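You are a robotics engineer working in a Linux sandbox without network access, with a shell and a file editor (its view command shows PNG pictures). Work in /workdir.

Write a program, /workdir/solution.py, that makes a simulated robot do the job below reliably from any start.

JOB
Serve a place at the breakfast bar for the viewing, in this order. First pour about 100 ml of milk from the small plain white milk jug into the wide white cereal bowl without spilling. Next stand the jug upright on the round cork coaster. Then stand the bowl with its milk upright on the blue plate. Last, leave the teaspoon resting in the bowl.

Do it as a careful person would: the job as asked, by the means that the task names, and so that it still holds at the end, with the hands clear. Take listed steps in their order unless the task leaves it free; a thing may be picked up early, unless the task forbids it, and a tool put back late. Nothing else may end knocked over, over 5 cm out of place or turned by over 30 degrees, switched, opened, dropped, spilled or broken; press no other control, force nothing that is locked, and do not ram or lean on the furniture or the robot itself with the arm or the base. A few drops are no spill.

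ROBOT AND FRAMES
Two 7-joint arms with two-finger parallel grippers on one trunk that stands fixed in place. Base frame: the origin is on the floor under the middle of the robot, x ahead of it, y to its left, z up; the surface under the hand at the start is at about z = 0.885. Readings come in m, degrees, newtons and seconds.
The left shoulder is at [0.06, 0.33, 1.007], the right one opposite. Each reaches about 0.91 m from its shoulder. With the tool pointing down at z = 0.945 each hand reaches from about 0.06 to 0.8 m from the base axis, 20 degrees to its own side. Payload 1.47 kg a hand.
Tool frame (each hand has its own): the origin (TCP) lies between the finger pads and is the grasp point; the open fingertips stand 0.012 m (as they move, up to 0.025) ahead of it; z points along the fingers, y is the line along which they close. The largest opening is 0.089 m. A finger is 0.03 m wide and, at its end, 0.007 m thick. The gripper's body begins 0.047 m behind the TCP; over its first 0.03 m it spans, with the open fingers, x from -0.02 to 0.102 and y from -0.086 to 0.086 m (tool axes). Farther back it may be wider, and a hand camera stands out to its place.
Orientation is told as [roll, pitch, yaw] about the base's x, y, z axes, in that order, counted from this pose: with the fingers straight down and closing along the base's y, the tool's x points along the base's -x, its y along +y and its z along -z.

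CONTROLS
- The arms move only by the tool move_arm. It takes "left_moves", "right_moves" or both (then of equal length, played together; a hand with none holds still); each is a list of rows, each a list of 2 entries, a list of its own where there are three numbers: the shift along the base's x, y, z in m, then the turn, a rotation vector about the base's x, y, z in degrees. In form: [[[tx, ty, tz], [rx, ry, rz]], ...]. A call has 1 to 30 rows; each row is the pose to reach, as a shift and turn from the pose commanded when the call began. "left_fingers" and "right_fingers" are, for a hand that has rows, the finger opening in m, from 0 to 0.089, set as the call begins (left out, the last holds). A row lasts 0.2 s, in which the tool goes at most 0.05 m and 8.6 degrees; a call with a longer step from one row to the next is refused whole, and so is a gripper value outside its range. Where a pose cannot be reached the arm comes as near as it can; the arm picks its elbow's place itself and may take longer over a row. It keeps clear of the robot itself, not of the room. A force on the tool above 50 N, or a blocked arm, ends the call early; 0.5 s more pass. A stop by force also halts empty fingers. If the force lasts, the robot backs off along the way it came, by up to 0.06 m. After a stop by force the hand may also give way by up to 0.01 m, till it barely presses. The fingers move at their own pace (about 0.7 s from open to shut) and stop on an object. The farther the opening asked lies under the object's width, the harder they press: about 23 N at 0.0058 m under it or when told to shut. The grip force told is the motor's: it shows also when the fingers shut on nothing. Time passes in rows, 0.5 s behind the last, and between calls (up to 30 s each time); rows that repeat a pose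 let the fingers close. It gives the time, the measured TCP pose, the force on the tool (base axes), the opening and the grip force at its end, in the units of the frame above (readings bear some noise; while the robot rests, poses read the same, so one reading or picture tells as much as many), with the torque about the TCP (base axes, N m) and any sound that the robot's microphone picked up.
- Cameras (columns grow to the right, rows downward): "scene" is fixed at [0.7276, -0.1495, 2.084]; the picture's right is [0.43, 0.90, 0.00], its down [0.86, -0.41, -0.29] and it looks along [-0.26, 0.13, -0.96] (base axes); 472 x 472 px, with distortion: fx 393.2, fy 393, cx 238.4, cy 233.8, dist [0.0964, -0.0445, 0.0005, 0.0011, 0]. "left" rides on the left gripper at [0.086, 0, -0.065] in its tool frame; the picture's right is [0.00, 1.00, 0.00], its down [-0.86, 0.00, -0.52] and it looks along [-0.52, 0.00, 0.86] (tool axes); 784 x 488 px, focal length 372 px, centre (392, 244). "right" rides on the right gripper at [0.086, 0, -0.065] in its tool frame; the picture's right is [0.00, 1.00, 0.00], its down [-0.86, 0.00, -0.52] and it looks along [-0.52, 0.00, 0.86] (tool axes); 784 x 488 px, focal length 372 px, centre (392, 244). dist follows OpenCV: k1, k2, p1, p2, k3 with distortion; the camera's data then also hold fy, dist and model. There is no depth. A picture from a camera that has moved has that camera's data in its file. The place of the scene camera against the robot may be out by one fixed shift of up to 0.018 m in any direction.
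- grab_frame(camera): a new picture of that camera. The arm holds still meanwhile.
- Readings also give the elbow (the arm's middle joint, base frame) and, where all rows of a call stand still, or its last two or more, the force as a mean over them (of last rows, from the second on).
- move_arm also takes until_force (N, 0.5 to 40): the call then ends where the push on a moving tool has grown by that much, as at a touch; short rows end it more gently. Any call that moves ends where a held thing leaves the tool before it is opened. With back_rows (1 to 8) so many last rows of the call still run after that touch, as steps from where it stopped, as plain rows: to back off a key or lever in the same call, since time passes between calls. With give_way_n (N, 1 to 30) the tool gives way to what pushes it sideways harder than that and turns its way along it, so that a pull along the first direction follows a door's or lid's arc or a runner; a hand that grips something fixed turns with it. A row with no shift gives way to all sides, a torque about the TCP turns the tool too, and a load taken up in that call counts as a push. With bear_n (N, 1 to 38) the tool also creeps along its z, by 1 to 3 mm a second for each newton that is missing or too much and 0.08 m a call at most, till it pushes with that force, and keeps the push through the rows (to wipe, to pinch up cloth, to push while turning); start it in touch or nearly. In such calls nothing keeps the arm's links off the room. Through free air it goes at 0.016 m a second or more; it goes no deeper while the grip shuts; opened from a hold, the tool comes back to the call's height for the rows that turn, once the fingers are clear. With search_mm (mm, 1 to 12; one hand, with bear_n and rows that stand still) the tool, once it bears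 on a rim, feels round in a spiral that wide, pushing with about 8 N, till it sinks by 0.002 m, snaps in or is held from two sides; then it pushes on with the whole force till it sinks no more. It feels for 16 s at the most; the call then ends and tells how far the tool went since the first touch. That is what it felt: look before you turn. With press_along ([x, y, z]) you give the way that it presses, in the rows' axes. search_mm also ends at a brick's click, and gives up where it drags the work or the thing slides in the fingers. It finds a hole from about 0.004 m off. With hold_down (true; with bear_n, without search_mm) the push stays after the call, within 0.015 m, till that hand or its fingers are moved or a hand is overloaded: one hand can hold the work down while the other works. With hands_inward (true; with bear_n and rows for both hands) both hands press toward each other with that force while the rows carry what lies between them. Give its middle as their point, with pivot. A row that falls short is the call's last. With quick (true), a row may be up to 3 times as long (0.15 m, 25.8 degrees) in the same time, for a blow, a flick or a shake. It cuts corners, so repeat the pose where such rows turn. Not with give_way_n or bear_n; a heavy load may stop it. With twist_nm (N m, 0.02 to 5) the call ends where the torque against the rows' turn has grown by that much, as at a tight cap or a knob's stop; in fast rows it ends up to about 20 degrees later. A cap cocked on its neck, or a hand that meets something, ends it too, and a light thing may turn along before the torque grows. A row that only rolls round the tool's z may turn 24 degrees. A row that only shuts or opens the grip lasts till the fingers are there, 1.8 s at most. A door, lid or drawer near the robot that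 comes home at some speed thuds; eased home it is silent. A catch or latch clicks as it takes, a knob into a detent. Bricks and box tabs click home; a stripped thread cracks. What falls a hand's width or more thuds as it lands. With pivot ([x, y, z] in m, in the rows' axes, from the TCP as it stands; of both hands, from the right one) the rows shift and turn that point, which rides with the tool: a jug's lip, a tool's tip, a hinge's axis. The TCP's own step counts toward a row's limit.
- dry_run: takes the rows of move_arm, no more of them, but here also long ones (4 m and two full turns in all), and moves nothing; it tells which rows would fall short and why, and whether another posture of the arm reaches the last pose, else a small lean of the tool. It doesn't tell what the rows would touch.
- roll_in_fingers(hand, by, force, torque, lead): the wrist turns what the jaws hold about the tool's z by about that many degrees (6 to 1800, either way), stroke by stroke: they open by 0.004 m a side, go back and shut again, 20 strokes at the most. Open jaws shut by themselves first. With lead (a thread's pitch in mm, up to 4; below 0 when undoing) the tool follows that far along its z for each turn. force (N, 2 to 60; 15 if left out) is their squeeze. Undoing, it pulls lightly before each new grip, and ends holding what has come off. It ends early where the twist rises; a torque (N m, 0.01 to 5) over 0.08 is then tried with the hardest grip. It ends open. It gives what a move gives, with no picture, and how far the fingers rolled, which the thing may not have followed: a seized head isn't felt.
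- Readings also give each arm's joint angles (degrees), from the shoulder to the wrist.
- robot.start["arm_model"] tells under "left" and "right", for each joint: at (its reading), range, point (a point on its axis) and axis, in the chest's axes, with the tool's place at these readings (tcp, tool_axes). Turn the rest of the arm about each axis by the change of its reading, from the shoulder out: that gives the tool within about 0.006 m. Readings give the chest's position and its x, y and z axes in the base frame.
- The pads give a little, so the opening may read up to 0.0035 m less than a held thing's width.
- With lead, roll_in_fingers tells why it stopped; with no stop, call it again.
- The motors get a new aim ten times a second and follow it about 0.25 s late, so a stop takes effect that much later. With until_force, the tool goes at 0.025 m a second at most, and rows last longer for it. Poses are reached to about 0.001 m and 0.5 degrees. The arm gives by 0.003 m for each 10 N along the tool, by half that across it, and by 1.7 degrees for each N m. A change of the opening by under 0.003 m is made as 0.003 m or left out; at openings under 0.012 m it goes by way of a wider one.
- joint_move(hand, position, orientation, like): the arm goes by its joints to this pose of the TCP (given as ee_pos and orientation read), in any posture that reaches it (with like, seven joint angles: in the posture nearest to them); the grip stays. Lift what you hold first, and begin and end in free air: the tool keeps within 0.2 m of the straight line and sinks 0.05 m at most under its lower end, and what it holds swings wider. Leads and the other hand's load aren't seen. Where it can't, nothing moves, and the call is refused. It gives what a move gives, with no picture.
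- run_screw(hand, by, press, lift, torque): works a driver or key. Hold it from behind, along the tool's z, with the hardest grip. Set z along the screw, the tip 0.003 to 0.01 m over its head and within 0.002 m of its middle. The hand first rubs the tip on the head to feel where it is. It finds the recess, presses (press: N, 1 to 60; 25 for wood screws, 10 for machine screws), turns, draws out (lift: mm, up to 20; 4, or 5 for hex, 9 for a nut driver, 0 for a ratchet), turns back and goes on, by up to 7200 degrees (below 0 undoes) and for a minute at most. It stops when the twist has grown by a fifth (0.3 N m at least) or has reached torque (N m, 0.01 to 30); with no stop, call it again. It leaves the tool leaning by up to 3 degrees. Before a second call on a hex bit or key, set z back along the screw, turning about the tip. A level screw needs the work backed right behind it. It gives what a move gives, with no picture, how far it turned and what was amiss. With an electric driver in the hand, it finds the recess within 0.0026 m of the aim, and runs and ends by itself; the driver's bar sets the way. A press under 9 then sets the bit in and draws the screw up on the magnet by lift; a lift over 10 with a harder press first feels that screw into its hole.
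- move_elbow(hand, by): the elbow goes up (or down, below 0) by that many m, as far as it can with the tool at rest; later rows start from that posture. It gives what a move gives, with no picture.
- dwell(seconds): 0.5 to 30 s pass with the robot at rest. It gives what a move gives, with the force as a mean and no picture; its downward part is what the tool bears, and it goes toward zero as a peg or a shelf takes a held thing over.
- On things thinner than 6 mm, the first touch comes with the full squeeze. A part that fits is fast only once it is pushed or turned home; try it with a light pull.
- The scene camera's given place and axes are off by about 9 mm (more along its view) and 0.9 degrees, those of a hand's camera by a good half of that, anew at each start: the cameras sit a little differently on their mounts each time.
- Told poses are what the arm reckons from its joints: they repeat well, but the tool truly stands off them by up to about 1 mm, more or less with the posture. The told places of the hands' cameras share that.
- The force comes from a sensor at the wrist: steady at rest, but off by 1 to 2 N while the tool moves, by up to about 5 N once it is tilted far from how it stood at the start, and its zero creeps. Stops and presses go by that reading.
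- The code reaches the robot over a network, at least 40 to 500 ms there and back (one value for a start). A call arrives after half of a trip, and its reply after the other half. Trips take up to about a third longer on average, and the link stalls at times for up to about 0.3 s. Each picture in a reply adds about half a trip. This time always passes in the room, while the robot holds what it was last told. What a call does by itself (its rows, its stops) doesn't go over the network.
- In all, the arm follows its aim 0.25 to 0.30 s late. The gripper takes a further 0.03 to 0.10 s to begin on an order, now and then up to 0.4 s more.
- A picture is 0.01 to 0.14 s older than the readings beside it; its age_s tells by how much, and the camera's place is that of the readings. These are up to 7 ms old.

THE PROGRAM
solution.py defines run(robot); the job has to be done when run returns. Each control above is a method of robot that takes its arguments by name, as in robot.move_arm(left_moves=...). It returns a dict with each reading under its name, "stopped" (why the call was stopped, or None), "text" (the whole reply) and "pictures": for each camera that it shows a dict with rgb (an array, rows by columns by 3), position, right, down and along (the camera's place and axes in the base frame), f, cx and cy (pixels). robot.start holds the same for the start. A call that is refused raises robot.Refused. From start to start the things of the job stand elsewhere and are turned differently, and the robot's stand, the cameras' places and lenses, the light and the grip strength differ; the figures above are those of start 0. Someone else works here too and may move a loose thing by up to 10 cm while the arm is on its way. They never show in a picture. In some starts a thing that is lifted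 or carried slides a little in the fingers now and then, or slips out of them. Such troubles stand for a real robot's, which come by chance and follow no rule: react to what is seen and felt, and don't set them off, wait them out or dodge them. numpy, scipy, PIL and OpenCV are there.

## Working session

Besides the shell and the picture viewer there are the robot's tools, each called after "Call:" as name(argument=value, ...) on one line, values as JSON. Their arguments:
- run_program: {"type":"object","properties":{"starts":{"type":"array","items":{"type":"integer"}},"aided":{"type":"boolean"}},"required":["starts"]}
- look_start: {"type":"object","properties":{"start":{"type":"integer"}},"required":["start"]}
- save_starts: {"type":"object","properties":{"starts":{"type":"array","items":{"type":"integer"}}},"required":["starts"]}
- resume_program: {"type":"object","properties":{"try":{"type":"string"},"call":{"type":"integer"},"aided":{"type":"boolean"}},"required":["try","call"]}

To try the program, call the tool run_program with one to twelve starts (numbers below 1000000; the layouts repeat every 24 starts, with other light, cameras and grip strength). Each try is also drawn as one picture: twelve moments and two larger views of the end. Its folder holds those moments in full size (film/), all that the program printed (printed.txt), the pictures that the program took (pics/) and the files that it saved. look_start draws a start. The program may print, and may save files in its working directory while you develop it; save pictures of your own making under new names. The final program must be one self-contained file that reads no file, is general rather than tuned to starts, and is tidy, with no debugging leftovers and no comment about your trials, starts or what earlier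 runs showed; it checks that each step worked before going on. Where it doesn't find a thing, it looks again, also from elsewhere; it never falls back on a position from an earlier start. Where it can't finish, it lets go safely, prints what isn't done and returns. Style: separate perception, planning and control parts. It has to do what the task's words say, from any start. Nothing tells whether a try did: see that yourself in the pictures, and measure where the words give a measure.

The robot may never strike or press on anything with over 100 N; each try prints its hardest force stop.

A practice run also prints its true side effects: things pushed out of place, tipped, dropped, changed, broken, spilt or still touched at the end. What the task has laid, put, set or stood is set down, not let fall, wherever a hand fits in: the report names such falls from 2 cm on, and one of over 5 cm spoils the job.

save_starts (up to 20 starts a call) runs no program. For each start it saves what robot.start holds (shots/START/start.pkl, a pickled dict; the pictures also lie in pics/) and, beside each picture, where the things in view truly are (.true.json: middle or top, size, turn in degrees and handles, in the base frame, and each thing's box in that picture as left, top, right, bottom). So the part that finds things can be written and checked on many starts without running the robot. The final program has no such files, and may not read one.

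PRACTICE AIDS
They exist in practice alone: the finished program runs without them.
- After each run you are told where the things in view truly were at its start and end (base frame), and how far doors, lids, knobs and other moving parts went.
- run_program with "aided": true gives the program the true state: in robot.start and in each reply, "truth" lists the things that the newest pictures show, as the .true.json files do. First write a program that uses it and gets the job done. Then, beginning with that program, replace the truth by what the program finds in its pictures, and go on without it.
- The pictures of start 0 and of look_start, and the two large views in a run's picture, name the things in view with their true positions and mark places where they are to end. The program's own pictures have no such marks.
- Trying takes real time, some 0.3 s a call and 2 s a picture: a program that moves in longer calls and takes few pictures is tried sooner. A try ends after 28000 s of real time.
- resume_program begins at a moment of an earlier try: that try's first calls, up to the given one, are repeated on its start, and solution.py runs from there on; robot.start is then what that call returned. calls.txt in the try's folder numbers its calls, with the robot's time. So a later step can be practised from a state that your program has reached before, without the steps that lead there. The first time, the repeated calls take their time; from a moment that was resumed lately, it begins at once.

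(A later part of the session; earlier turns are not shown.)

```bash
cd /workdir/dev; cat p3_plan.py p4_plan.py
```

```text
# =============================================================================
# Planning
# =============================================================================

REGRASP = 3.0  # cost of setting a thing down and taking it anew
DEAD_END = 4 * REGRASP  # cost of a hold in which the next step can't be done
BARRED = 100.0  # cost of what an arm can't or mustn't do
LIFT = 0.02  # how far a load is kept above the things that it passes over
MARGIN = 0.03  # and how far to the side of what it passes by
FAR_LOOK, NEAR_LOOK = 0.13, 0.06  # distances, along the tool, of the looks before a grasp
VIEW_HEIGHT, VIEW_PITCH = BAR + 0.27, 32.0  # of the camera and of the hand, to look while it holds the jug
LOW_PITCHES = (11.0, 17.0, 24.0)  # of a hand at the jug's handle; a flatter one would touch the bar

# A manner of holding: the opening to come and go with, the least and the greatest gap
# of the fingers in a sound grip, and how high the thing is carried over the bare bar.
Style = namedtuple("Style", "opening gaps lift")
BY_HANDLE, BY_NECK = Style(0.03, (0.013, 0.022), 0.025), Style(OPEN, (0.056, 0.07), 0.008)
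BY_RIM, BY_STEM = Style(0.04, (0.006, 0.022), 0.02), Style(0.03, (0.002, 0.014), 0.015)
# A way to hold a thing: the tool's pose in the thing's frame, the joint angles at
# the first look and with the thing in the hand, and what it costs to get there.
Hold = namedtuple("Hold", "hand style grip entry joints cost")
# What a thing is taken for: series of poses to choose one from, what each costs, the styles
# that will do, a point to look at first, and an aim to go on to in the same hold.
Aim = namedtuple("Aim", "goals costs styles target afterwards", defaults=(None, None))
Handling = namedtuple("Handling", "cost hold goal stopover", defaults=(None, None, None))


def unwound(series):
    """A series of arm coordinates in which a small step of the twist stays small where it passes 180."""
    series[..., 3] = np.unwrap(series[..., 3], discont=270, axis=0, period=360)
    return series


class Chain:
    """Kinematics of one arm, for stacks of poses."""

    # Postures to start from: the tool down, so with the elbow to either side, and the wrist bent up.
    SEEDS = np.radians([[0, 0, 0, 90, 0, 90, 0], [-40, 0, 40, 90, 0, 90, 0],
                        [40, 0, -40, 90, 0, 90, 0], [0, 30, 0, 115, 0, -37, 0]])
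    SCALE = np.array([1, 0.008, 1, 0.004, 0.004, 0.004])  # makes lengths of the coordinates

    def __init__(self, start, hand):
        model = start["arm_model"][hand]
        chest = pose_of(start["chest position"], np.transpose(start["chest axes"]))
        axes = np.array(model["axis"]) @ chest[:3, :3].T
        self.axes = axes / np.linalg.norm(axes, axis=1, keepdims=True)
        self.points = moved(chest, np.array(model["point"]))
        self.shoulder = self.points[0]
        self.zero, self.limits = np.radians(model["at"]), np.radians(model["range"]).T
        self.tool = chest @ pose_of(
            model["tcp"], Rotation.from_matrix(np.transpose(model["tool_axes"])).as_matrix())
        self.twists = np.zeros((7, 4, 4))
        self.twists[:, :3, :3] = np.cross(np.eye(3), self.axes[:, None])
        self.twists[:, :3, 3] = np.cross(self.points, self.axes)

    def forward(self, joints):
        """Tool poses, and a point on each joint's axis and that axis."""
        frame = np.tile(np.eye(4), (len(joints), 1, 1))
        points, axes = [], []
        for angle, twist, point, axis in zip((joints - self.zero).T[..., None, None],
                                             self.twists, self.points, self.axes):
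            points.append(frame[:, :3, :3] @ point + frame[:, :3, 3])
            axes.append(frame[:, :3, :3] @ axis)
            frame = frame @ (np.eye(4) + np.sin(angle) * twist + (1 - np.cos(angle)) * (twist @ twist))
        return frame @ self.tool, np.stack(points, 1), np.stack(axes, 1)

    def solve(self, poses, joints, rounds):
        """Joint angles brought nearer to the poses by the least turns, as the arm itself does it."""
        for _ in range(rounds):
            tool, points, axes = self.forward(joints)
            spin = np.cross(tool[:, :3, :3], poses[:, :3, :3], axis=1).sum(axis=2) / 2
            error = np.c_[poses[:, :3, 3] - tool[:, :3, 3], 0.3 * spin]
            rates = np.concatenate([np.cross(axes, tool[:, None, :3, 3] - points), 0.3 * axes], 2)
            damped = np.swapaxes(rates, 1, 2) @ rates + 2e-4 * np.eye(6)
            step = (rates @ np.linalg.solve(damped, error[..., None]))[..., 0]
            step *= 0.4 / np.maximum(np.abs(step).max(axis=1, keepdims=True), 0.4)
            joints = np.clip(joints + step, *self.limits)
        return joints

    def coordinates(self, poses):
        """Poses as radius, bearing and height about the shoulder, then twist and lean.

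        Along a straight line in these the arm swings round its shoulder, and a
        thing that is held upright at both ends stays upright.
        """
        offset = poses[:, :3, 3] - self.shoulder
        rotation = Rotation.from_matrix(poses[:, :3, :3] @ aimed(0, 90)[:3, :3].T)
        quaternion = rotation.as_quat()
        heading = 2 * bearing(quaternion[:, [3, 2]])
        lean = (about_z(-heading) * rotation).as_rotvec(degrees=True)
        return np.c_[np.hypot(*offset[:, :2].T), bearing(offset), offset[:, 2],
                     wrapped(heading - bearing(offset)), lean[:, :2]]

    def poses_at(self, coordinates):
        radius, around, height, twist = coordinates[:, :4].T
        lean = Rotation.from_rotvec(np.c_[coordinates[:, 4:], 0 * radius], degrees=True)
        poses = np.tile(np.eye(4), (len(radius), 1, 1))
        poses[:, :3, :3] = (about_z(around + twist) * lean).as_matrix() @ aimed(0, 90)[:3, :3]
        poses[:, :3, 3] = self.shoulder + about_z(around).apply(np.c_[radius, 0 * radius, height])
        return poses

    def arc(self, *poses):
        """The way through some poses, as a function of shares from 0 to 1."""
        marks = unwound(self.coordinates(np.array(poses)))
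        at = np.r_[0, np.cumsum(np.linalg.norm(np.diff(marks, axis=0) * self.SCALE, axis=1) + 1e-9)]
        return lambda shares: self.poses_at(
            np.transpose([np.interp(shares * at[-1], at, column) for column in marks.T]))

    def steps(self, joints, poses):
        """Move each posture to each pose; step by step, gives those that are still going and their poses."""
        first, last = unwound(np.array([self.coordinates(self.forward(joints)[0]), self.coordinates(poses)]))
        counts = np.linalg.norm((last - first) * self.SCALE, axis=1) // 0.06 + 1
        for step in range(1, int(counts.max()) + 1):
            going = np.flatnonzero(counts >= step)
            poses = self.poses_at(first[going] + step / counts[going, None] * (last - first)[going])
            joints[going] = self.solve(poses, joints[going], 3)
            yield going, poses

    def reached(self, joints, poses):
        """Joint angles in which the arm comes to each pose from each posture."""
        joints = np.array(np.broadcast_to(joints, (len(poses), 7)))
        list(self.steps(joints, poses))
        return joints

    def postures(self, poses, seed=SEEDS[0]):
        """Joint angles in which the arm comes to each pose from a posture that faces it."""
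        joints = np.tile(seed, (len(poses), 1))
        joints[:, 0] += np.radians(self.coordinates(poses)[:, 1]) * self.axes[0, 2]
        return self.reached(joints, poses)

    def entries(self, poses):
        """Postures for all the poses, from one seed after the other."""
        return np.concatenate([self.postures(poses, seed) for seed in self.SEEDS])


def ramp(value, easy, hard):
    """0 where a value is easy, rising to 1 where it is hard, and on beyond that."""
    return np.maximum((value - easy) / (hard - easy), 0)


def clearance(balls, radii, posts):
    """Least distance of balls (n, k, 3) from upright posts, given as x, y, radius, top."""
    least = np.full(len(balls), np.inf)
    for x, y, radius, top in posts:
        level = np.maximum(np.hypot(balls[..., 0] - x, balls[..., 1] - y) - radius, 0)
        least = np.minimum(least, (np.hypot(level, np.maximum(balls[..., 2] - top, 0)) - radii).min(axis=1))
    return least


def roof(places, radius, posts):
    """Height of the highest post within a radius of each place; 0 where there is none."""
    near = np.linalg.norm(places[..., None, :2] - posts[:, :2], axis=-1) < posts[:, 2] + radius
    return (near * posts[:, 3]).max(axis=-1, initial=0)


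def floor_under(name, poses, posts, margin):
    """Height of the highest post under or beside a thing at each of some poses."""
    return np.max([roof((poses @ shift(x))[:, :3, 3], radius + margin, posts)
                   for x, radius, _ in POSTS[name]], axis=0)


def least_heights(name, hold, tools, posts, margin):
    """How high each tool pose has to be for the hand and its load to pass over the posts."""
    loads, balls = tools @ inv(hold.grip), moved(tools, HAND_BALLS[:, :3])
    floor = np.maximum(floor_under(name, loads, posts, margin) + LIFT, BAR + hold.style.lift)
    for_hand = roof(balls, 0.03 + margin, posts) + HAND_BALLS[:, 3] + 0.01 - balls[..., 2]
    return tools[:, 2, 3] + np.maximum(floor - loads[:, 2, 3], for_hand.max(axis=1))


def cheapest(costs, count):
    """The indices of the lowest few costs that aren't barred."""
    order = np.argsort(costs, axis=None)[:count]
    return list(zip(*np.unravel_index(order[costs.flat[order] < BARRED], costs.shape)))


def spread(places, count):
    """A few of the places, far from each other."""
    if len(places) <= count:
        return places
    chosen = [places[np.linalg.norm(places - places.mean(axis=0), axis=1).argmin()]]
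    while len(chosen) < count:
        chosen.append(places[np.linalg.norm(places[:, None] - chosen, axis=2).min(axis=1).argmax()])
    return np.array(chosen)


class Layout:
    """What is known of the bar: the job's things, other things, and where it is bare."""

    def __init__(self, poses, clutter, bare):
        self.poses, self.clutter, self.bare = poses, clutter, bare
        self.among = cv2.convexHull(np.array([pose[:2, 3] for pose in poses.values()], np.float32))

    def posts(self, without):
        return np.array([(*moved(pose, np.array([[x, 0, 0]]))[0, :2], radius, pose[2, 3] + top)
                         for name, pose in self.poses.items() if name != without
                         for x, radius, top in POSTS[name]])

    def all_posts(self, without):
        return np.r_[self.posts(without), self.clutter]

    def beyond(self, places):
        """How far places lie outside the part that is surely on the bar: that among the job's things."""
        return np.array([max(-cv2.pointPolygonTest(self.among, tuple(place), True), 0) for place in places])

    def free_places(self, name):
        """Bare places for a thing."""
        free = roof(self.bare, LOAD_RADIUS + 0.01, self.all_posts(name)) == 0
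        return self.bare[free & (self.beyond(self.bare) == 0)]

    def stopovers(self, name, here):
        """The aim to stand a thing on the bare bar: where it stood, near where it is, or farther off."""
        places, last = self.free_places(name), self.poses[name]
        distances = np.linalg.norm(places - here[:2, 3], axis=1)
        places = [*places[np.argsort(distances)[:1]], *spread(places[distances < 0.2], 5), *spread(places, 6)]
        places = np.unique(places + [last[:2, 3]] * int(last[2, 3] < BAR + 0.003), axis=0)
        stops = np.array([standing(place, BAR, heading) for place in places for heading in range(0, 360, 15)])
        efforts = np.array([6 * apart(stop, here) + turned_by(stop, here) / 120 for stop in stops])
        efforts += REGRASP * (floor_under(name, stops, self.all_posts(name), 0.0) > BAR + 0.005)
        return Aim(stops.reshape(-1, 1, 4, 4), efforts, (BY_HANDLE, BY_NECK, BY_RIM, BY_STEM))

    def ways(self, name, hold, direct):
        """Ways for the tool that take a load round or just over the things in a direct way, with their costs.

        The map makes other things larger than they are, so in need a way may cut through their outskirts.
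        """
        bulge = np.sin(np.linspace(0, np.pi, len(direct))).clip(0) ** 0.8
        bows = [(0, 0, height) for height in (0, 0.06, 0.12)]
        bows += [bow for size in (0.05, 0.1, 0.16, 0.23) for bow in ring(size, 0, 8)]
        for bow in bows:
            way = direct.copy()
            way[:, :2, 3] += np.outer(bulge, bow[:2])
            steps = np.linalg.norm(np.diff(way[:, :2, 3], axis=0, prepend=way[:1, :2, 3]), axis=1)
            along, outside = np.cumsum(steps), self.beyond((way @ inv(hold.grip))[:, :2, 3])
            wide, close, bold = (least_heights(name, hold, way, posts, margin) for posts, margin in (
                (self.all_posts(name), MARGIN), (self.all_posts(name), 0.004), (self.posts(name), MARGIN)))
            for least, risk in ((wide, 0), (close, 6), (bold, 12)):
                heights = np.maximum(least, direct[:, 2, 3].min() + bulge * bow[2])
                heights[[0, -1]] = np.maximum(heights, direct[:, 2, 3])[[0, -1]]
                way[:, 2, 3] = (heights - np.abs(along[:, None] - along)).max(axis=1)
                drop, cutting = (way @ inv(hold.grip))[:, 2, 3] - BAR, way[:, 2, 3] < close - 0.001
                yield way.copy(), risk + steps @ (1 + (drop / hold.style.lift) ** 2 + 10 * outside + 200 * cutting)


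class Reach:
    """Judges the postures and the ways of one arm."""

    def __init__(self, chain, other_shoulder):
        self.chain = chain
        self.robot = [MAST, (*chain.shoulder[:2], *OWN_COLUMN), (*other_shoulder[:2], *PARKED_ARM)]
        self.shunned = []

    def shun(self, pose, cost):
        """Make a tool pose dearer that the arm has failed to get to."""
        self.shunned.append((pose, cost))

    def strain(self, poses, joints, posts=(), clutter=()):
        """How awkward it is to take each tool pose with each posture."""
        tools, points, axes = self.chain.forward(joints)
        wrist, (low, high) = points[:, 4], self.chain.limits
        balls = np.concatenate([moved(poses, HAND_BALLS[:, :3]),
                                points[:, 4:5] + FOREARM_BALLS[:, :2] @ axes[:, 4:6],
                                points[:, 3:4] + ELBOW_BALLS[:, :1] @ axes[:, 3:4]], 1)
        radii = np.r_[HAND_BALLS[:, -1], FOREARM_BALLS[:, -1], ELBOW_BALLS[:, -1]]
        needs = np.array([ramp(np.linalg.norm((tools - poses) * (0.2, 0.2, 0.2, 1), axis=(1, 2)), 0.002, 0.004),
                          ramp(np.degrees(np.minimum(joints - low, high - joints)).min(axis=1), 30, 4),
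                          ramp(np.linalg.norm(wrist - self.chain.shoulder, axis=1), 0.58, 0.647),
                          ramp(clearance(balls, radii, self.robot), 0.06, 0.005),
                          ramp(clearance(balls, radii, [(0, 0, 2, BAR), *posts]), 0.03, 0.003),
                          ramp(clearance(balls, radii, clutter), 0.04, -0.02)])
< truncated lines 272-274 >
...nned:
            cost += extra * (np.linalg.norm((poses - pose) * (1, 1, 1, 12), axis=(1, 2)) < 0.5)
        return cost

    def course(self, joints, series, posts=(), clutter=()):
        """The cost of going from each posture through each series of tool poses, and the
        postures at these poses.  Things count at the poses, not on the way between them."""
        joints = np.array(np.broadcast_to(joints, (len(series), 7)))
        worst, travel, postures = np.zeros(len(series)), np.zeros(len(series)), []
        for poses in np.swapaxes(series, 0, 1):
            live = np.flatnonzero(worst < BARRED)
            if len(live):
                moving = joints[live]
                for going, between in self.chain.steps(moving, poses[live]):
                    rows = live[going]
                    travel[rows] += np.linalg.norm(moving[going] - joints[rows], axis=1)
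                    joints[rows] = moving[going]
                    worst[rows] = np.maximum(worst[rows], self.strain(between, joints[rows]))
                worst[live] = np.maximum(worst[live], self.strain(poses[live], joints[live], posts, clutter))
            postures.append(joints.copy())
        return worst + 0.15 * travel, np.stack(postures, 1)

    def raised(self, pose, joints, height):
        """A tool pose lifted to a height and drawn toward the shoulder as far as that needs; and its posture."""
        pulls = np.array([0, 0.015, 0.03, 0.06, 0.1, 0.15, 0.2, -0.05, -0.1])
        coordinates = np.repeat(self.chain.coordinates(pose[None]), len(pulls), 0)
        coordinates[:, 0] -= pulls
        coordinates[:, 2] += max(height - pose[2, 3], 0)
        poses = self.chain.poses_at(coordinates)
        ends = self.chain.reached(joints, poses)
        best = (self.strain(poses, ends) + 20 * np.abs(pulls)).argmin()
        return poses[best], ends[best]

    def overlook(self, pose, height):
        """A tool pose at a height from which the hand's camera looks down on a thing; and its posture."""
        offset = (pose[:3, 3] - self.chain.shoulder)[:2]
        close = np.clip((0.5 - np.linalg.norm(offset)) / 0.2, 0, 1)
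        tool = standing(pose[:2, 3], height, bearing(offset)) @ shift(0.05 * (close - 1)) @ aimed(0, 54 + 22 * close)
        return self.raised(tool, self.chain.postures(tool[None])[0], height)

    def low_way(self, name, layout, hold, start, series):
        """Tool poses that take a load to the first of a series and leave the arm in a
        posture to go on through the others; and the strain of all that."""
        ways, costs = zip(*layout.ways(name, hold, self.chain.arc(start, series[0])(np.linspace(0, 1, 33))))
        obstacles, marks = (layout.posts(name), layout.clutter), np.array(ways)[:, ::2]
        level = marks[:, 0, 2, 3] < start[2, 3] + 0.005
        marks[level, 0] = marks[level, 1]  # where the arm already is doesn't count
        strains, postures = self.course(hold.joints, marks, *obstacles)
        strains += self.course(postures[:, -1], np.array([series] * len(ways)), *obstacles)[0]
        best = (strains + costs).argmin()
        return [*ways[best], series[0]], strains[best]


class Planner:
    """Chooses the arm, the grip and the goal for a thing, by running through what the arm would do."""

    def __init__(self, reaches, layout, kind):
        self.reaches, self.layout, self.kind = reaches, layout, kind
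        self.obstacles = layout.posts(kind.name), layout.clutter

    def holds(self, poses, styles, count):
        """For each of some poses of the thing, the easiest few holds in which each arm takes it there."""
        styles, grips, dislikes = zip(*(grip for grip in self.kind.grips if grip[0] in styles))
        grasps = (poses[:, None] @ np.array(grips)).reshape(-1, 4, 4)
        series = np.concatenate([np.stack([grasps @ shift(z=-FAR_LOOK), grasps], 1)] * len(Chain.SEEDS))
        found = [[] for _ in poses]
        for hand, reach in self.reaches.items():
            costs, postures = reach.course(reach.chain.entries(series[:len(grasps), 0]), series, *self.obstacles)
            costs = costs.reshape(-1, len(poses), len(grips)) + dislikes
            postures = postures.reshape(*costs.shape, 2, 7)
            for index, holds in enumerate(found):
                holds += [Hold(hand, styles[k], grips[k], *postures[seed, index, k], costs[seed, index, k])
                          for seed, k in cheapest(costs[:, index], count)]
        return found

    def costs(self, holds, aim):
        """The whole cost of each hold (rows) with each goal of an aim (columns)."""
        costs = np.full((len(holds), len(aim.goals)), BARRED)
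        arrivals = np.zeros((*costs.shape, 7))
        for hand, reach in self.reaches.items():
            rows = [row for row, hold in enumerate(holds) if hold.hand == hand and hold.style in aim.styles]
            if rows:
                series = np.concatenate([tool_series(aim.goals, holds[row].grip, aim.target) for row in rows])
                if not aim.afterwards:  # the hand has to draw back
                    series = np.concatenate([series, series[:, -1:] @ shift(z=-NEAR_LOOK - 0.02)], 1)
                joints = np.repeat([holds[row].joints for row in rows], len(aim.goals), 0)
                course, postures = reach.course(joints, series, *self.obstacles)
                costs[rows] = course.reshape(len(rows), -1) + aim.costs + [[holds[row].cost] for row in rows]
                arrivals[rows] = postures[:, 0].reshape(len(rows), -1, 7)
        if aim.afterwards:
            chosen = cheapest(costs, 16)
            onward = [holds[row]._replace(joints=arrivals[row, column], cost=0.0) for row, column in chosen]
            costs += DEAD_END
            for index, later in zip(chosen, self.costs(onward, aim.afterwards).min(axis=1)):
                costs[index] += min(later - DEAD_END, 0)
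        return costs

    def direct(self, aim, here, held=None):
        """The cheapest way to bring the thing straight to a goal."""
        holds = held or self.holds(here[None], aim.styles, 16)[0]
        costs = self.costs(holds, aim)
        return next((Handling(costs[row, column], holds[row], goal=aim.goals[column])
                     for row, column in cheapest(costs, 1)), Handling(BARRED))

    def indirect(self, aim, here, held=None):
        """The cheapest way to bring the thing to a goal by setting it down once for a new hold."""
        stopovers = self.layout.stopovers(self.kind.name, here)
        holds = held or self.holds(here[None], stopovers.styles, 12)[0]
        costs = self.costs(holds, stopovers)
        firsts = [Handling(costs[:, stop].min() + REGRASP, holds[costs[:, stop].argmin()],
                           stopover=stopovers.goals[stop, 0]) for stop, in cheapest(costs.min(axis=0, initial=BARRED), 100)]
        if not firsts:
            return Handling(BARRED)
        seconds = self.holds(np.array([first.stopover for first in firsts]), aim.styles, 3)
        pairs = [(first, hold._replace(cost=hold.cost + first.cost))
                 for first, holds in zip(firsts, seconds) for hold in holds]
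        costs = self.costs([hold for _, hold in pairs], aim)
        return next((pairs[row][0]._replace(cost=costs[row, column]) for row, column in cheapest(costs, 1)),
                    Handling(BARRED))

    def resting_place(self, here, held):
        """The easiest way to put the thing down on the bare bar, be it ever so hard."""
        stopovers = self.layout.stopovers(self.kind.name, here)
        costs = self.costs(held, stopovers)
        row, column = np.unravel_index(costs.argmin(), costs.shape)
        return Handling(costs.min(), held[row], stopover=stopovers.goals[column, 0])

    def handling(self, aim, here, held=None):
        """The hold to take the thing with, and either its goal or where to set it down for a new hold."""
        direct = self.direct(aim, here, held)
        if direct.cost < (3.5 if aim.afterwards else 2.5) * REGRASP:
            return direct
        return min(direct, self.indirect(aim, here, held), key=lambda handling: handling.cost)


def place_for_bowl(reaches, layout, jug):
    """Where to bring the empty bowl, if the jug can hardly be poured where it stands; else None."""
    here = layout.poses["bowl"]
    places = [standing(place, BAR) for place in spread(layout.free_places("bowl"), 6)]
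    least, best = BARRED, None
    for plan, choice, enough in ((Planner.direct, [None], 3.5), (Planner.direct, places, 3.5),
                                 (Planner.indirect, [None], 4.5), (Planner.indirect, places[:4], 0)):
        for place in choice:
            other = layout if place is None else Layout({**layout.poses, "bowl": place}, layout.clutter, layout.bare)
            cost = plan(Planner(reaches, other, jug), aim_to_pour(other), layout.poses["jug"]).cost
            cost += 0 if place is None else REGRASP + 3 * apart(place, here)
            if cost < least:
                least, best = cost, place
        if least < enough * REGRASP:
            break
    return best


def tool_series(goals, grip, target=None):
    """The tool's poses for one or many series of a thing's poses, led by one to look at a target from."""
    series = goals @ grip
    return series if target is None else np.concatenate([viewing(series[..., :1, :, :], target), series], -3)


def is_near(pose, other):
    return apart(pose, other) < 0.015 and abs(wrapped(heading_of(pose) - heading_of(other))) < 12


def parking_pose(chain):
    side = np.sign(chain.shoulder[1])
    return shift(*chain.shoulder + (0.02, 0.35 * side, 0.24)) @ aimed(90 * side, 80)


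def survey_poses(chain, side_step):
    """Poses from which a hand looks down on the far and on the near part of its half of the bar."""
    side = np.sign(chain.shoulder[1])
    return [shift(0.6, 0.18 * side + side_step / 2, BAR + 0.43) @ aimed(0, 54),
            shift(0.32, 0.3 * side + side_step, BAR + 0.44) @ aimed(0, 69)]


def pitched(tools, least):
    """Tool poses that point down by some least angle; turned for that about a level axis
    through the origin."""
    stack = tools.reshape(-1, 4, 4).copy()
    level = about_z(bearing(stack[:, :3, 2])).apply((0, 1, 0))
    more = np.maximum(least - dip_of(stack), 0)
    stack[:, :3] = Rotation.from_rotvec(level * more[:, None], degrees=True).as_matrix() @ stack[:, :3]
    return stack.reshape(tools.shape)


def viewing(tools, point):
    """Tool poses, pitched and shifted so that the hand's camera sees a point past the fingers and the jug."""
    tools = pitched(tools, VIEW_PITCH)
    sight = tools[..., :3, :3] @ SIGHT
    camera = point + sight * (VIEW_HEIGHT - point[2]) / sight[..., 2:]
    tools[..., :3, 3] = camera - tools[..., :3, :3] @ CAMERA
    return tools


def handle_grip(heading, pitch):
    return shift(-0.0665, 0, 0.062) @ aimed(heading, pitch) @ shift(z=-0.004)


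def jug_grips():
    """From the side, one finger through the handle, on which the jug stays if the grip gives.

    Where no arm reaches that, the jug is first turned or fetched by its neck.
    """
    grips = [(BY_HANDLE, handle_grip(side, pitch), cost)
             for side in (90, -90) for pitch, cost in ((18, 0.0), (24, 0.6), (12, 0.3))]
    for side, skew in box((0, 180), (0, 20, -20, 40, -40), [0])[:, :2]:
        for pitch, cost in ((43, 0.5), (33, 1.0), (20, 2.0)):
            grip = turn("z", side + skew) @ shift(-0.009, 0, 0.099) @ aimed(0, pitch)
            grips.append((BY_NECK, grip, cost + (skew / 30) ** 2))
    return grips


def bowl_grips():
    """A pinch on the rim, along the wall."""
    return [(BY_RIM, turn("z", side) @ shift(0.0735, 0, 0.0615) @ turn("y", 20) @ aimed(facing, 90), 0.0)
            for side in range(0, 360, 20) for facing in (-90, 90)]


def spoon_grips():
    """Across the handle from above, leaning where the reach needs it."""
    grips = []
    for facing, along, across in box((180, 0), (0, -15, 15, -30, 30, -42, 42), (0, -10, 10, -20, 20)):
        tool = turn("y", along) @ turn("x", across) @ aimed(facing, 90)
        lowest = np.abs(tool[2, :2]) @ (0.015, 0.022)  # from the fingertips' middle to their corner
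        cost = (along / 25) ** 2 + (across / 8) ** 2 + 0.5 * (facing == 0)
        grips.append((BY_STEM, shift(-0.02, 0, lowest) @ tool @ shift(z=-0.0245), cost))
    return grips


def pouring(bowl, heading, tilt):
    """Pose of the jug at a tilt, its lip as low over the bowl as its belly lets it be."""
    behind, height = (np.interp(tilt, (0, 30, 55, 90), values)
                      for values in ((0.05, 0.035, 0.022, 0.02), (0.125, 0.1, 0.058, 0.04)))
    return (standing(bowl[:2, 3], bowl[2, 3] + BOWL_HEIGHT + height, heading) @ shift(-behind)
            @ turn("y", tilt) @ shift(-0.036, 0, -JUG_HEIGHT))


def tilt_for(rest):
    """The tilt at which so many ml stay in the jug."""
    return np.interp(-rest, np.negative(JUG_HOLDS), JUG_TILTS)


def aim_at(base, height, style, slack=0.0):
    """Poses just over and on the middle of a base and, at a cost, a little off it."""
    offsets = np.r_[[[0, 0, 0]], ring(slack, 0, 4 if slack else 0)]
    goals = np.array([standing(base[:2, 3] + offset[:2], base[2, 3] + height, heading)
                      for offset in offsets for heading in range(0, 360, 15)])
    return Aim(np.stack([shift(z=LIFT) @ goals, goals], 1), np.repeat(2.0 * offsets.any(axis=1), 24), [style])


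def aim_to_pour(layout):
    bowl = layout.poses["bowl"]
    goals = np.array([[pouring(bowl, heading, tilt) for tilt in (0, 30, 60, 90)] for heading in range(0, 360, 15)])
    return Aim(goals, np.zeros(len(goals)), [BY_HANDLE], bowl[:3, 3] + (0, 0, 0.03), aim_at_coaster(layout))


def aim_at_coaster(layout):
    coaster = layout.poses["coaster"]
    return aim_at(coaster, COASTER_HEIGHT, BY_HANDLE, 0.012)._replace(target=coaster[:3, 3])


def aim_at_plate(layout):
    return aim_at(layout.poses["plate"], PLATE_WELL, BY_RIM)


def aim_into_bowl(layout):
    """The spoon beside the plates and facing the bowl, unless it is already nearer; level over the bowl;
    then with its head on the bowl's floor and its handle just over the rim."""
    bowl, spoon = layout.poses["bowl"], layout.poses["spoon"]
    askew = np.arange(-180, 180, 15)
    heads = np.array([standing(bowl[:2, 3], bowl[2, 3], bearing((bowl - spoon)[:2, 3]) + angle) for angle in askew])
    goals = [heads @ shift(-0.03, 0, BOWL_HEIGHT + 0.05), heads @ shift(z=0.016) @ turn("y", 38) @ shift(-0.046)]
    if apart(spoon, bowl) > MAT_RIM + 0.03:
        goals.insert(0, heads @ shift(-MAT_RIM - 0.08, 0, BAR + 0.025 - bowl[2, 3]))
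    return Aim(np.stack(goals, 1), np.abs(askew) / 20, [BY_STEM])


def lookouts(layout):
    """Two places, side by side, over which the spoon comes in above the plates."""
    bowl = layout.poses["bowl"]
    way = standing(bowl[:2, 3], BAR, bearing((layout.poses["spoon"] - bowl)[:2, 3]))
    return [way @ shift(0.14, side) for side in (-0.06, 0.06)]
```

```bash
cd /workdir/dev; cat p6_job.py
```

```text
# =============================================================================
# The job
# =============================================================================

MILK = 100.0  # ml to pour
MILK_WEIGHT = 0.0101  # N a ml
LARGEST_TIP = 90.0  # ml to pour between two looks
LOOSE_HANDLE = 0.0125  # gap of the fingers at which the jug has sagged too far to pour
STREAK = 0.06  # least contrast of the spoon's handle in the bowl
CENTRED = 0.024  # how far from the middle of its base a thing may stand
MOST_ROUNDS, MOST_SETBACKS = 24, 12  # for each step

Kind = namedtuple("Kind", "name outline grips")
JUG = Kind("jug", JUG_OUTLINE, jug_grips())
BOWL = Kind("bowl", BOWL_OUTLINE, bowl_grips())
SPOON = Kind("spoon", SPOON_OUTLINE, spoon_grips())
FALLEN_SPOON = SPOON._replace(outline=None)  # it may lie any way up, on any ground: it is taken by feel
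Backdrop = namedtuple("Backdrop", "arm pose posture view")


class Load:
    """A thing in a hand."""

    def __init__(self, kind, arm, hold, seat):
        self.kind, self.arm, self.hold = kind, arm, hold
        self.seat = seat  # the tool's pose in the thing's frame, as last seen
        self.planned, self.pitch = seat, dip_of(seat)  # the seat and the hand's pitch in the last plan

    @property
    def pose(self):
        return self.arm.pose @ inv(self.seat)

    def grip(self, pivot=0.0):
        """The seat to move by.  Where the thing has swung so that the hand would lie flatter
        than planned, it is let lean instead, about a point at some height over its foot."""
        return shift(z=pivot) @ pitched(shift(z=-pivot) @ self.seat, self.pitch)

    def holds(self):
        """The holds to plan with: the thing as nearly upright as can be or, at a cost, leaning."""
        grips = [pitched(self.seat, pitch) for pitch in LOW_PITCHES]
        return [self.hold._replace(grip=grip, joints=self.arm.joints, cost=(turned_by(grip, grips[0]) / 6) ** 2)
                for grip in grips]

    def adopt(self, hold):
        self.planned, self.pitch = self.seat, dip_of(hold.grip)

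    def has_slid(self):
        return turned_by(self.seat, self.planned) > 5

    def is_firm(self):
        return self.hold.style.gaps[0] < self.arm.gap < self.hold.style.gaps[1]

    def is_there(self):
        return self.arm.gap > self.hold.style.gaps[0] / 3

    def feel(self):
        if not self.is_there():
            raise Setback(f"the {self.kind.name} isn't in the fingers")


class Server:
    """Does the job in rounds.  A round of a step looks, plans and acts, and tells whether the
    step is done; it ends early where things turn out otherwise than it was planned for."""

    def __init__(self, robot):
        self.robot = robot
        left, right = Chain(robot.start, "left"), Chain(robot.start, "right")
        self.reaches = {"left": Reach(left, right.shoulder), "right": Reach(right, left.shoulder)}
        self.arms = {hand: Arm(robot, hand, reach) for hand, reach in self.reaches.items()}
        self.layout = self.load = None
        self.side_steps = itertools.cycle((0.0, 0.15, -0.15))  # each survey looks from other places
        self.parked = set()
        self.rest = JUG_HOLDS[0]  # the most milk that can still be in the jug
        self.poured = 0.0
        self.released = set()  # the things that have been in a hand
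        self.backdrops = []  # how the plates look without the spoon

    # --- Moving an empty hand ---

    def park(self, arm):
        if arm not in self.parked:
            arm.go_to(parking_pose(arm.chain))
            self.parked.add(arm)

    def travel(self, arm, goal, posture=None):
        """Bring an empty, open hand to a pose, the other arm out of its way."""
        for other in self.arms.values():
            if other is not arm:
                self.park(other)
        self.parked.discard(arm)
        arm.rise()
        arm.fingers(OPEN)
        arm.go_to(goal, posture)

    # --- Looking ---

    def survey(self, names=tuple(FINDERS)):
        """Find things, and whatever else is on the bar; from more places while one is missing."""
        views = []
        for side_step in itertools.islice(self.side_steps, 3):
            for arm in self.arms.values():
                for pose in survey_poses(arm.chain, side_step):
                    self.travel(arm, pose)
                    views.append(arm.view())
            found = find_all(views, names)
            if len(found) < len(names):
                self.park(self.arms["right"])
                scene = View(self.robot.grab_frame(camera="scene")["pictures"]["scene"])
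                found.update(find_all([scene], [name for name in names if name not in found]))
            if len(found) == len(names):
                poses = {**(self.layout.poses if self.layout else {}), **found}
                self.layout = Layout(poses, *map_bar(views, poses))
                return True
        raise Setback("can't find the " + " and the ".join(name for name in names if name not in found))

    def look(self, arm):
        """A view from a hand, with what it holds left out; notes how the jug sits in the fingers."""
        view, load = arm.view(), self.load
        if load and load.hold.style is BY_HANDLE:
            pose = find_held_jug(view, load.pose, arm.pose)
            if pose is not None and (turned_by(pose, load.pose) > 2.5 or distance(pose, load.pose) > 0.003):
                load.seat = inv(pose) @ arm.pose
        if load:
            view.hide(moved(load.pose, HULLS[load.kind.name]))
        return view

    def look_from_above(self, arm, name):
        """A view of a thing's last place from high over it."""
        if self.load:
            arm.glide(arm.reach.raised(arm.pose, arm.joints, arm.pose[2, 3] + 0.08)[0], speed=LIFTING_SPEED)
        else:
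            self.travel(arm, *arm.reach.overlook(self.layout.poses[name], LOFT))
        return self.look(arm)

    def spot(self, view, name, leniency=0.0):
        """Note where a view shows a thing near its last place; tells whether it does."""
        pose = find_near(view, name, self.layout.poses[name], leniency)
        if pose is not None:
            self.layout.poses[name] = pose
        return pose is not None

    def locate(self, arm, name):
        """Find a thing from where the hand is, or else from higher up.

        Gives the view if the thing, and what the hand holds, are as they were planned for; else None.
        """
        last, view = self.layout.poses[name], self.look(arm)
        if self.spot(view, name):
            stayed = is_near(self.layout.poses[name], last) and not (self.load and self.load.has_slid())
            return view if stayed else None
        if not self.spot(self.look_from_above(arm, name), name):
            raise OutOfSight(name)
        return None

    def rests_on(self, arm, name, base):
        """Whether a thing that the hand has let go of stands on the middle of its base."""
        poses, view = self.layout.poses, self.look(arm)
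        if not self.spot(view, name):
            view = self.look_from_above(arm, name)
            if not self.spot(view, name):
                raise OutOfSight(name)
        view.hide(moved(poses[name], HULLS[name]), margin=2)
        self.spot(view, base)
        return apart(poses[name], poses[base]) < CENTRED

    # --- Taking, carrying and setting down ---

    def close_in(self, arm, kind, hold):
        """Go the last of the way to a grasp by eye and by touch; False if the thing has shifted."""
        poses = self.layout.poses
        if not self.locate(arm, kind.name):
            return False
        arm.grope_to(poses[kind.name] @ hold.grip @ shift(z=-NEAR_LOOK))
        if not self.locate(arm, kind.name):
            return False
        grasp = poses[kind.name] @ hold.grip
        arm.fingers(hold.style.opening)
        arm.glide(grasp @ shift(z=0.005 - NEAR_LOOK))
        for back in (NEAR_LOOK / 2, -0.006 if kind is SPOON else 0.0):  # beside the spoon, feel for the bar
            touched = arm.glide(grasp @ shift(z=-back), until_force=3.0)
            blocked = touched and distance(arm.pose, grasp) > 0.008
            if blocked or find_close_up(arm.view(), kind.outline, poses[kind.name]) is None:
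                arm.reach.shun(grasp, 2)
                arm.glide(shift(z=-0.004) @ grasp @ shift(z=-NEAR_LOOK), speed=LIFTING_SPEED)
                return False
        if touched:
            arm.glide(shift(z=0.002) @ arm.pose)
        return True

    def pick(self, kind, hold):
        """Take a thing up; False if it stands otherwise than the hold was chosen for."""
        arm, poses = self.arms[hold.hand], self.layout.poses
        grasp = poses[kind.name] @ hold.grip
        arm.purpose = [grasp]
        self.travel(arm, grasp @ shift(z=-FAR_LOOK), hold.entry)
        if kind is FALLEN_SPOON:
            arm.fingers(hold.style.opening)
            if arm.glide(grasp @ shift(z=0.012), until_force=3.0):
                arm.glide(shift(z=0.0015) @ arm.pose)
        elif not self.close_in(arm, kind, hold):
            return False
        arm.fingers(0.0)
        self.load = Load(kind, arm, hold, inv(poses[kind.name]) @ arm.pose)
        if not self.load.is_firm():
            arm.reach.shun(arm.pose, 2)
            self.let_go(poses[kind.name])
            return False
        arm.glide(shift(z=hold.style.lift) @ arm.pose, speed=LIFTING_SPEED)
        self.load.feel()
        return True

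    def take(self, kind, aim):
        """Work toward having a thing in a hold that serves an aim; gives the goal once that is so."""
        if self.load and self.load.kind.name != kind.name:
            self.put_aside()
        planner = Planner(self.reaches, self.layout, kind)
        if self.load:
            handling = planner.handling(aim, self.load.pose, self.load.holds())
        else:
            handling = planner.handling(aim, self.layout.poses[kind.name])
        if handling.hold is None:
            self.put_aside()
            raise Setback(f"no way to handle the {kind.name}")
        if self.load:
            self.load.adopt(handling.hold)
        elif not self.pick(kind, handling.hold):
            return None
        if handling.stopover is not None:
            self.stand_at(handling.stopover)
        return handling.goal

    def carry(self, goal, target=None, insist=False):
        """Bring the load to the first pose of a goal, or to where a target shows on the way there:
        level, gently, and nowhere higher than it has to be."""
        load, arm = self.load, self.load.arm
        hold = load.hold._replace(grip=load.grip(), joints=arm.joints)
        series = tool_series(np.array(goal), hold.grip, target)
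        arm.purpose = series[-1:]
        if apart(arm.pose, series[0]) > 0.02 or turned_by(arm.pose, series[0]) > 15:
            way, strain = arm.reach.low_way(load.kind.name, self.layout, hold, arm.pose, series)
            if strain >= BARRED and not insist:
                arm.fail_at(series[0], "no way there")
            arm.glide(*way, speed=CARRYING_SPEED)
        elif not np.allclose(series[0], arm.pose, atol=0.001):
            arm.glide(series[0], speed=LIFTING_SPEED)
        load.feel()

    def set_down(self, pose, force=3.0):
        """Lower the load from just over a pose until it stands, then let go and draw back."""
        load, arm = self.load, self.load.arm
        end = pose @ load.grip()
        for _ in range(4):  # a touch that comes early has to be felt twice
            before = arm.pose
            if not arm.glide(shift(z=-0.015) @ end, until_force=force):
                arm.glide(shift(z=LIFT) @ end)
                raise Setback(f"nothing bears the {load.kind.name}")
            if min(arm.pose[2, 3] - end[2, 3], before[2, 3] - arm.pose[2, 3]) < 0.004:
                break
        self.let_go(pose)

    def stand_at(self, pose, insist=False):
        """Stand the load at a pose; False, and still held, if it has slid on the way."""
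        goal = [shift(z=self.load.hold.style.lift) @ pose, pose]
        self.carry(goal, insist=insist)
        if self.load.hold.style is BY_HANDLE:
            self.look(self.load.arm)
            if self.load.has_slid():
                return False
            self.carry(goal)
        self.set_down(pose)
        return True

    def unhook(self, arm):
        """Draw the finger out of the standing jug's handle, and again if the jug comes along."""
        poses = self.layout.poses
        tool = inv(poses["jug"]) @ arm.pose
        grip = handle_grip(bearing(tool[:3, 2]), dip_of(tool))
        for lower in (0.003, 0.005, 0.001):
            arm.ease_to(poses["jug"] @ grip)
            seen = find_close_up(arm.view(), JUG_OUTLINE, poses["jug"])
            if seen is not None:
                poses["jug"] = seen
                arm.ease_to(seen @ grip)
            arm.ease_to(shift(z=-lower) @ poses["jug"] @ grip @ shift(z=-0.03))
            if find_close_up(arm.view(), JUG_OUTLINE, poses["jug"]) is not None:
                return

    def let_go(self, pose):
        """Open the fingers and draw back from the load, which is taken to lie at a pose."""
        load, arm = self.load, self.load.arm
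        hooked = load.hold.style is BY_HANDLE and load.is_there()
        arm.fingers(load.hold.style.opening)
        self.layout.poses[load.kind.name], self.load, arm.purpose = pose, None, []
        self.released.add(load.kind.name)
        if hooked:
            self.unhook(arm)
        arm.ease_to(arm.pose @ shift(z=-NEAR_LOOK), speed=0.1)
        arm.fingers(OPEN)
        arm.glide(arm.reach.raised(arm.pose @ shift(z=-0.03), arm.joints, arm.pose[2, 3] + 0.06)[0])

    def put_aside(self):
        """Stand what is held, if anything, on the bare place that is easiest for its arm."""
        for _ in range(MOST_SETBACKS):
            if self.load is None:
                return
            planner = Planner(self.reaches, self.layout, self.load.kind)
            handling = planner.resting_place(self.load.pose, self.load.holds())
            self.load.adopt(handling.hold)
            self.stand_at(handling.stopover, insist=True)
        raise Setback(f"the {self.load.kind.name} keeps sliding")

    # --- The steps ---

    def tip(self, heading, end, rate):
        """Tilt the jug about its lip, over the bowl, at a mean rate a second."""
        load = self.load
        start = pitch_of(load.pose)
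        count = int(np.clip(abs(end - start) / rate / ROW_TIME, 6, MOST_ROWS))
        poses = np.array([pouring(self.layout.poses["bowl"], heading, start + (end - start) * share)
                          for share in eased(count)]) @ load.grip(JUG_HEIGHT)
        gap = load.arm.gap
        if end > start:
            load.arm.check_reach(poses)
        load.arm.follow(poses)
        load.feel()
        if abs(load.arm.gap - gap) > 0.0002:  # the jug has sagged in the fingers
            self.look(load.arm)
        self.rest = min(self.rest, np.interp(pitch_of(load.pose), JUG_TILTS, JUG_HOLDS))

    def pour_out(self, goal, amount):
        """Tip the jug so far that no more than some ml can run out, and back; False if it has slid before."""
        arm, heading = self.load.arm, heading_of(goal[0])
        brim, tilt = tilt_for(self.rest), tilt_for(self.rest - amount)
        self.carry(goal)
        before = arm.weight()
        self.look(arm)
        if self.load.has_slid():
            return False
        self.tip(heading, min(brim, tilt - 6), 18)
        for stage in (tilt - 5, tilt):
            self.tip(heading, stage, 6)
        self.robot.dwell(seconds=2.0)
        self.tip(heading, 0, 18)
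        self.poured += max(before - arm.weight(), 0) / MILK_WEIGHT
        return True

    def fill_bowl(self, goal, target):
        """Tip the jug further each time and measure in between; False where a new plan is needed."""
        while True:
            self.carry(goal, target)
            view = self.locate(self.load.arm, "bowl")
            if view is None:
                return False
            self.poured = milk_in(view, self.layout.poses["bowl"]) or self.poured
            empty = self.rest < JUG_HOLDS[-1] + 5
            if self.poured > MILK - (15 if empty else 8):
                return True
            if empty:
                raise Setback(f"the jug gives no more than {self.poured:.0f} ml")
            if self.load.arm.gap < LOOSE_HANDLE:
                self.put_aside()
                return False
            if not self.pour_out(goal, min(MILK - self.poured, LARGEST_TIP)):
                return False

    def pour(self):
        place = None if self.load else place_for_bowl(self.reaches, self.layout, JUG)
        if place is not None:
            goal = self.take(BOWL, aim_at(place, 0.0, BY_RIM))
            if goal is not None:
                self.stand_at(goal[-1])
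            return False
        aim = aim_to_pour(self.layout)
        goal = self.take(JUG, aim)
        return goal is not None and self.fill_bowl(goal, aim.target)

    def stand_on(self, kind, base, aim):
        """Stand a thing on the middle of a base."""
        goal, planned = self.take(kind, aim), self.layout.poses[base]
        if goal is None:
            return False
        arm = self.load.arm
        self.carry(goal, aim.target)
        return bool(self.locate(arm, base)
                    and self.stand_at(shift(*(self.layout.poses[base] - planned)[:2, 3]) @ goal[-1])
                    and self.rests_on(arm, kind.name, base))

    def stand_jug(self):
        return self.stand_on(JUG, "coaster", aim_at_coaster(self.layout))

    def stand_bowl(self):
        return self.stand_on(BOWL, "plate", aim_at_plate(self.layout))

    def arm_for(self, name):
        """The arm whose shoulder is nearest to a thing."""
        return min(self.arms.values(), key=lambda arm: apart(self.layout.poses[name], shift(*arm.chain.shoulder)))

    def note_backdrops(self):
        arm, self.backdrops = self.arm_for("spoon"), []
        for place in lookouts(self.layout):
            pose, posture = arm.reach.overlook(place, LOFT)
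            self.travel(arm, pose, posture)
            view = arm.view()
            view.hide(moved(self.layout.poses["spoon"], HULLS["spoon"]), margin=15)
            self.backdrops.append(Backdrop(arm, pose, posture, view))
        return True

    def spot_among_plates(self):
        """Note where the spoon has fallen beside the bowl, if it has; tells whether."""
        poses, views = self.layout.poses, []
        for arm, pose, posture, earlier in self.backdrops:
            self.travel(arm, pose, posture)
            views.append(arm.view().without(earlier))
        pose = find_fallen_spoon(views, poses["spoon"])
        if pose is None or apart(pose, poses["bowl"]) < BOWL_RIM:
            return False
        poses["spoon"] = pose
        return True

    def shows_spoon_in_bowl(self, arm):
        view = self.look_from_above(arm, "bowl")
        return self.spot(view, "bowl") and streak_in(view, self.layout.poses["bowl"]) > STREAK

    def fell_into_bowl(self):
        """Find the spoon that has left the hand; tells whether it lies in the bowl."""
        if apart(self.layout.poses["spoon"], self.layout.poses["bowl"]) < MAT_RIM + 0.1:
            if self.spot_among_plates():
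                return False
            if self.shows_spoon_in_bowl(self.arm_for("bowl")):
                return True
        view = self.look_from_above(self.arm_for("spoon"), "spoon")
        if not self.spot(view, "spoon", leniency=0.05):  # it may have rolled over
            raise OutOfSight("spoon")
        return False

    def leave_spoon(self):
        kind = FALLEN_SPOON if "spoon" in self.released else SPOON
        if kind is FALLEN_SPOON and not self.load and self.fell_into_bowl():
            return True
        poses = self.layout.poses
        planned, goal = poses["bowl"], self.take(kind, aim_into_bowl(self.layout))
        if goal is None:
            return False
        arm = self.load.arm
        for leg in range(len(goal) - 1):
            self.carry(goal[leg:])
        if not self.locate(arm, "bowl"):
            return False
        resting = shift(*(poses["bowl"] - planned)[:2, 3]) @ goal[-1]
        arm.glide(shift(z=0.04) @ resting @ self.load.grip())
        self.load.feel()
        self.set_down(resting, force=1.5)
        return self.shows_spoon_in_bowl(arm)

    def withdraw(self):
        """Put down what is still held, and take both hands clear."""
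        self.put_aside()
        for arm in self.arms.values():
            self.park(arm)
        return True

    # --- Setbacks ---

    def recover(self, setback):
        """Come to a state from which a round can begin."""
        load = self.load
        if load:
            load.arm.weight()
            if not load.is_there():
                self.let_go(upright(load.pose, BAR))
            elif tilt_of(load.pose) > VIEW_PITCH + 3:
                load.arm.glide(upright(load.pose, load.pose[2, 3] + 0.03) @ load.grip())
        if isinstance(setback, OutOfSight):
            self.put_aside()
            self.survey([setback.name])

    def attempt(self, step):
        """Go through rounds of a step until it is done; tells whether it is."""
        setback, count = None, 0
        for _ in range(MOST_ROUNDS):
            try:
                if setback:
                    self.recover(setback)
                    setback = None
                if step():
                    return True
            except (Setback, self.robot.Refused) as error:
                setback, count = error, count + 1
                print(f"Setback: {error}")
                if count == MOST_SETBACKS:
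                    break
        return False


def run(robot):
    server = Server(robot)
    steps = [("find the things on the bar", server.survey),
             ("pour the milk into the bowl", server.pour),
             ("stand the jug on the coaster", server.stand_jug),
             ("stand the bowl on the plate", server.stand_bowl),
             ("look over the plates", server.note_backdrops),
             ("leave the spoon in the bowl", server.leave_spoon)]
    while steps and server.attempt(steps[0][1]):
        steps.pop(0)
    if not server.attempt(server.withdraw):
        print("Not done: take the hands clear")
    for text, _ in steps:
        print(f"Not done: {text}")
    if not steps:
        print(f"Done, with about {server.poured:.0f} ml of milk in the bowl")
```

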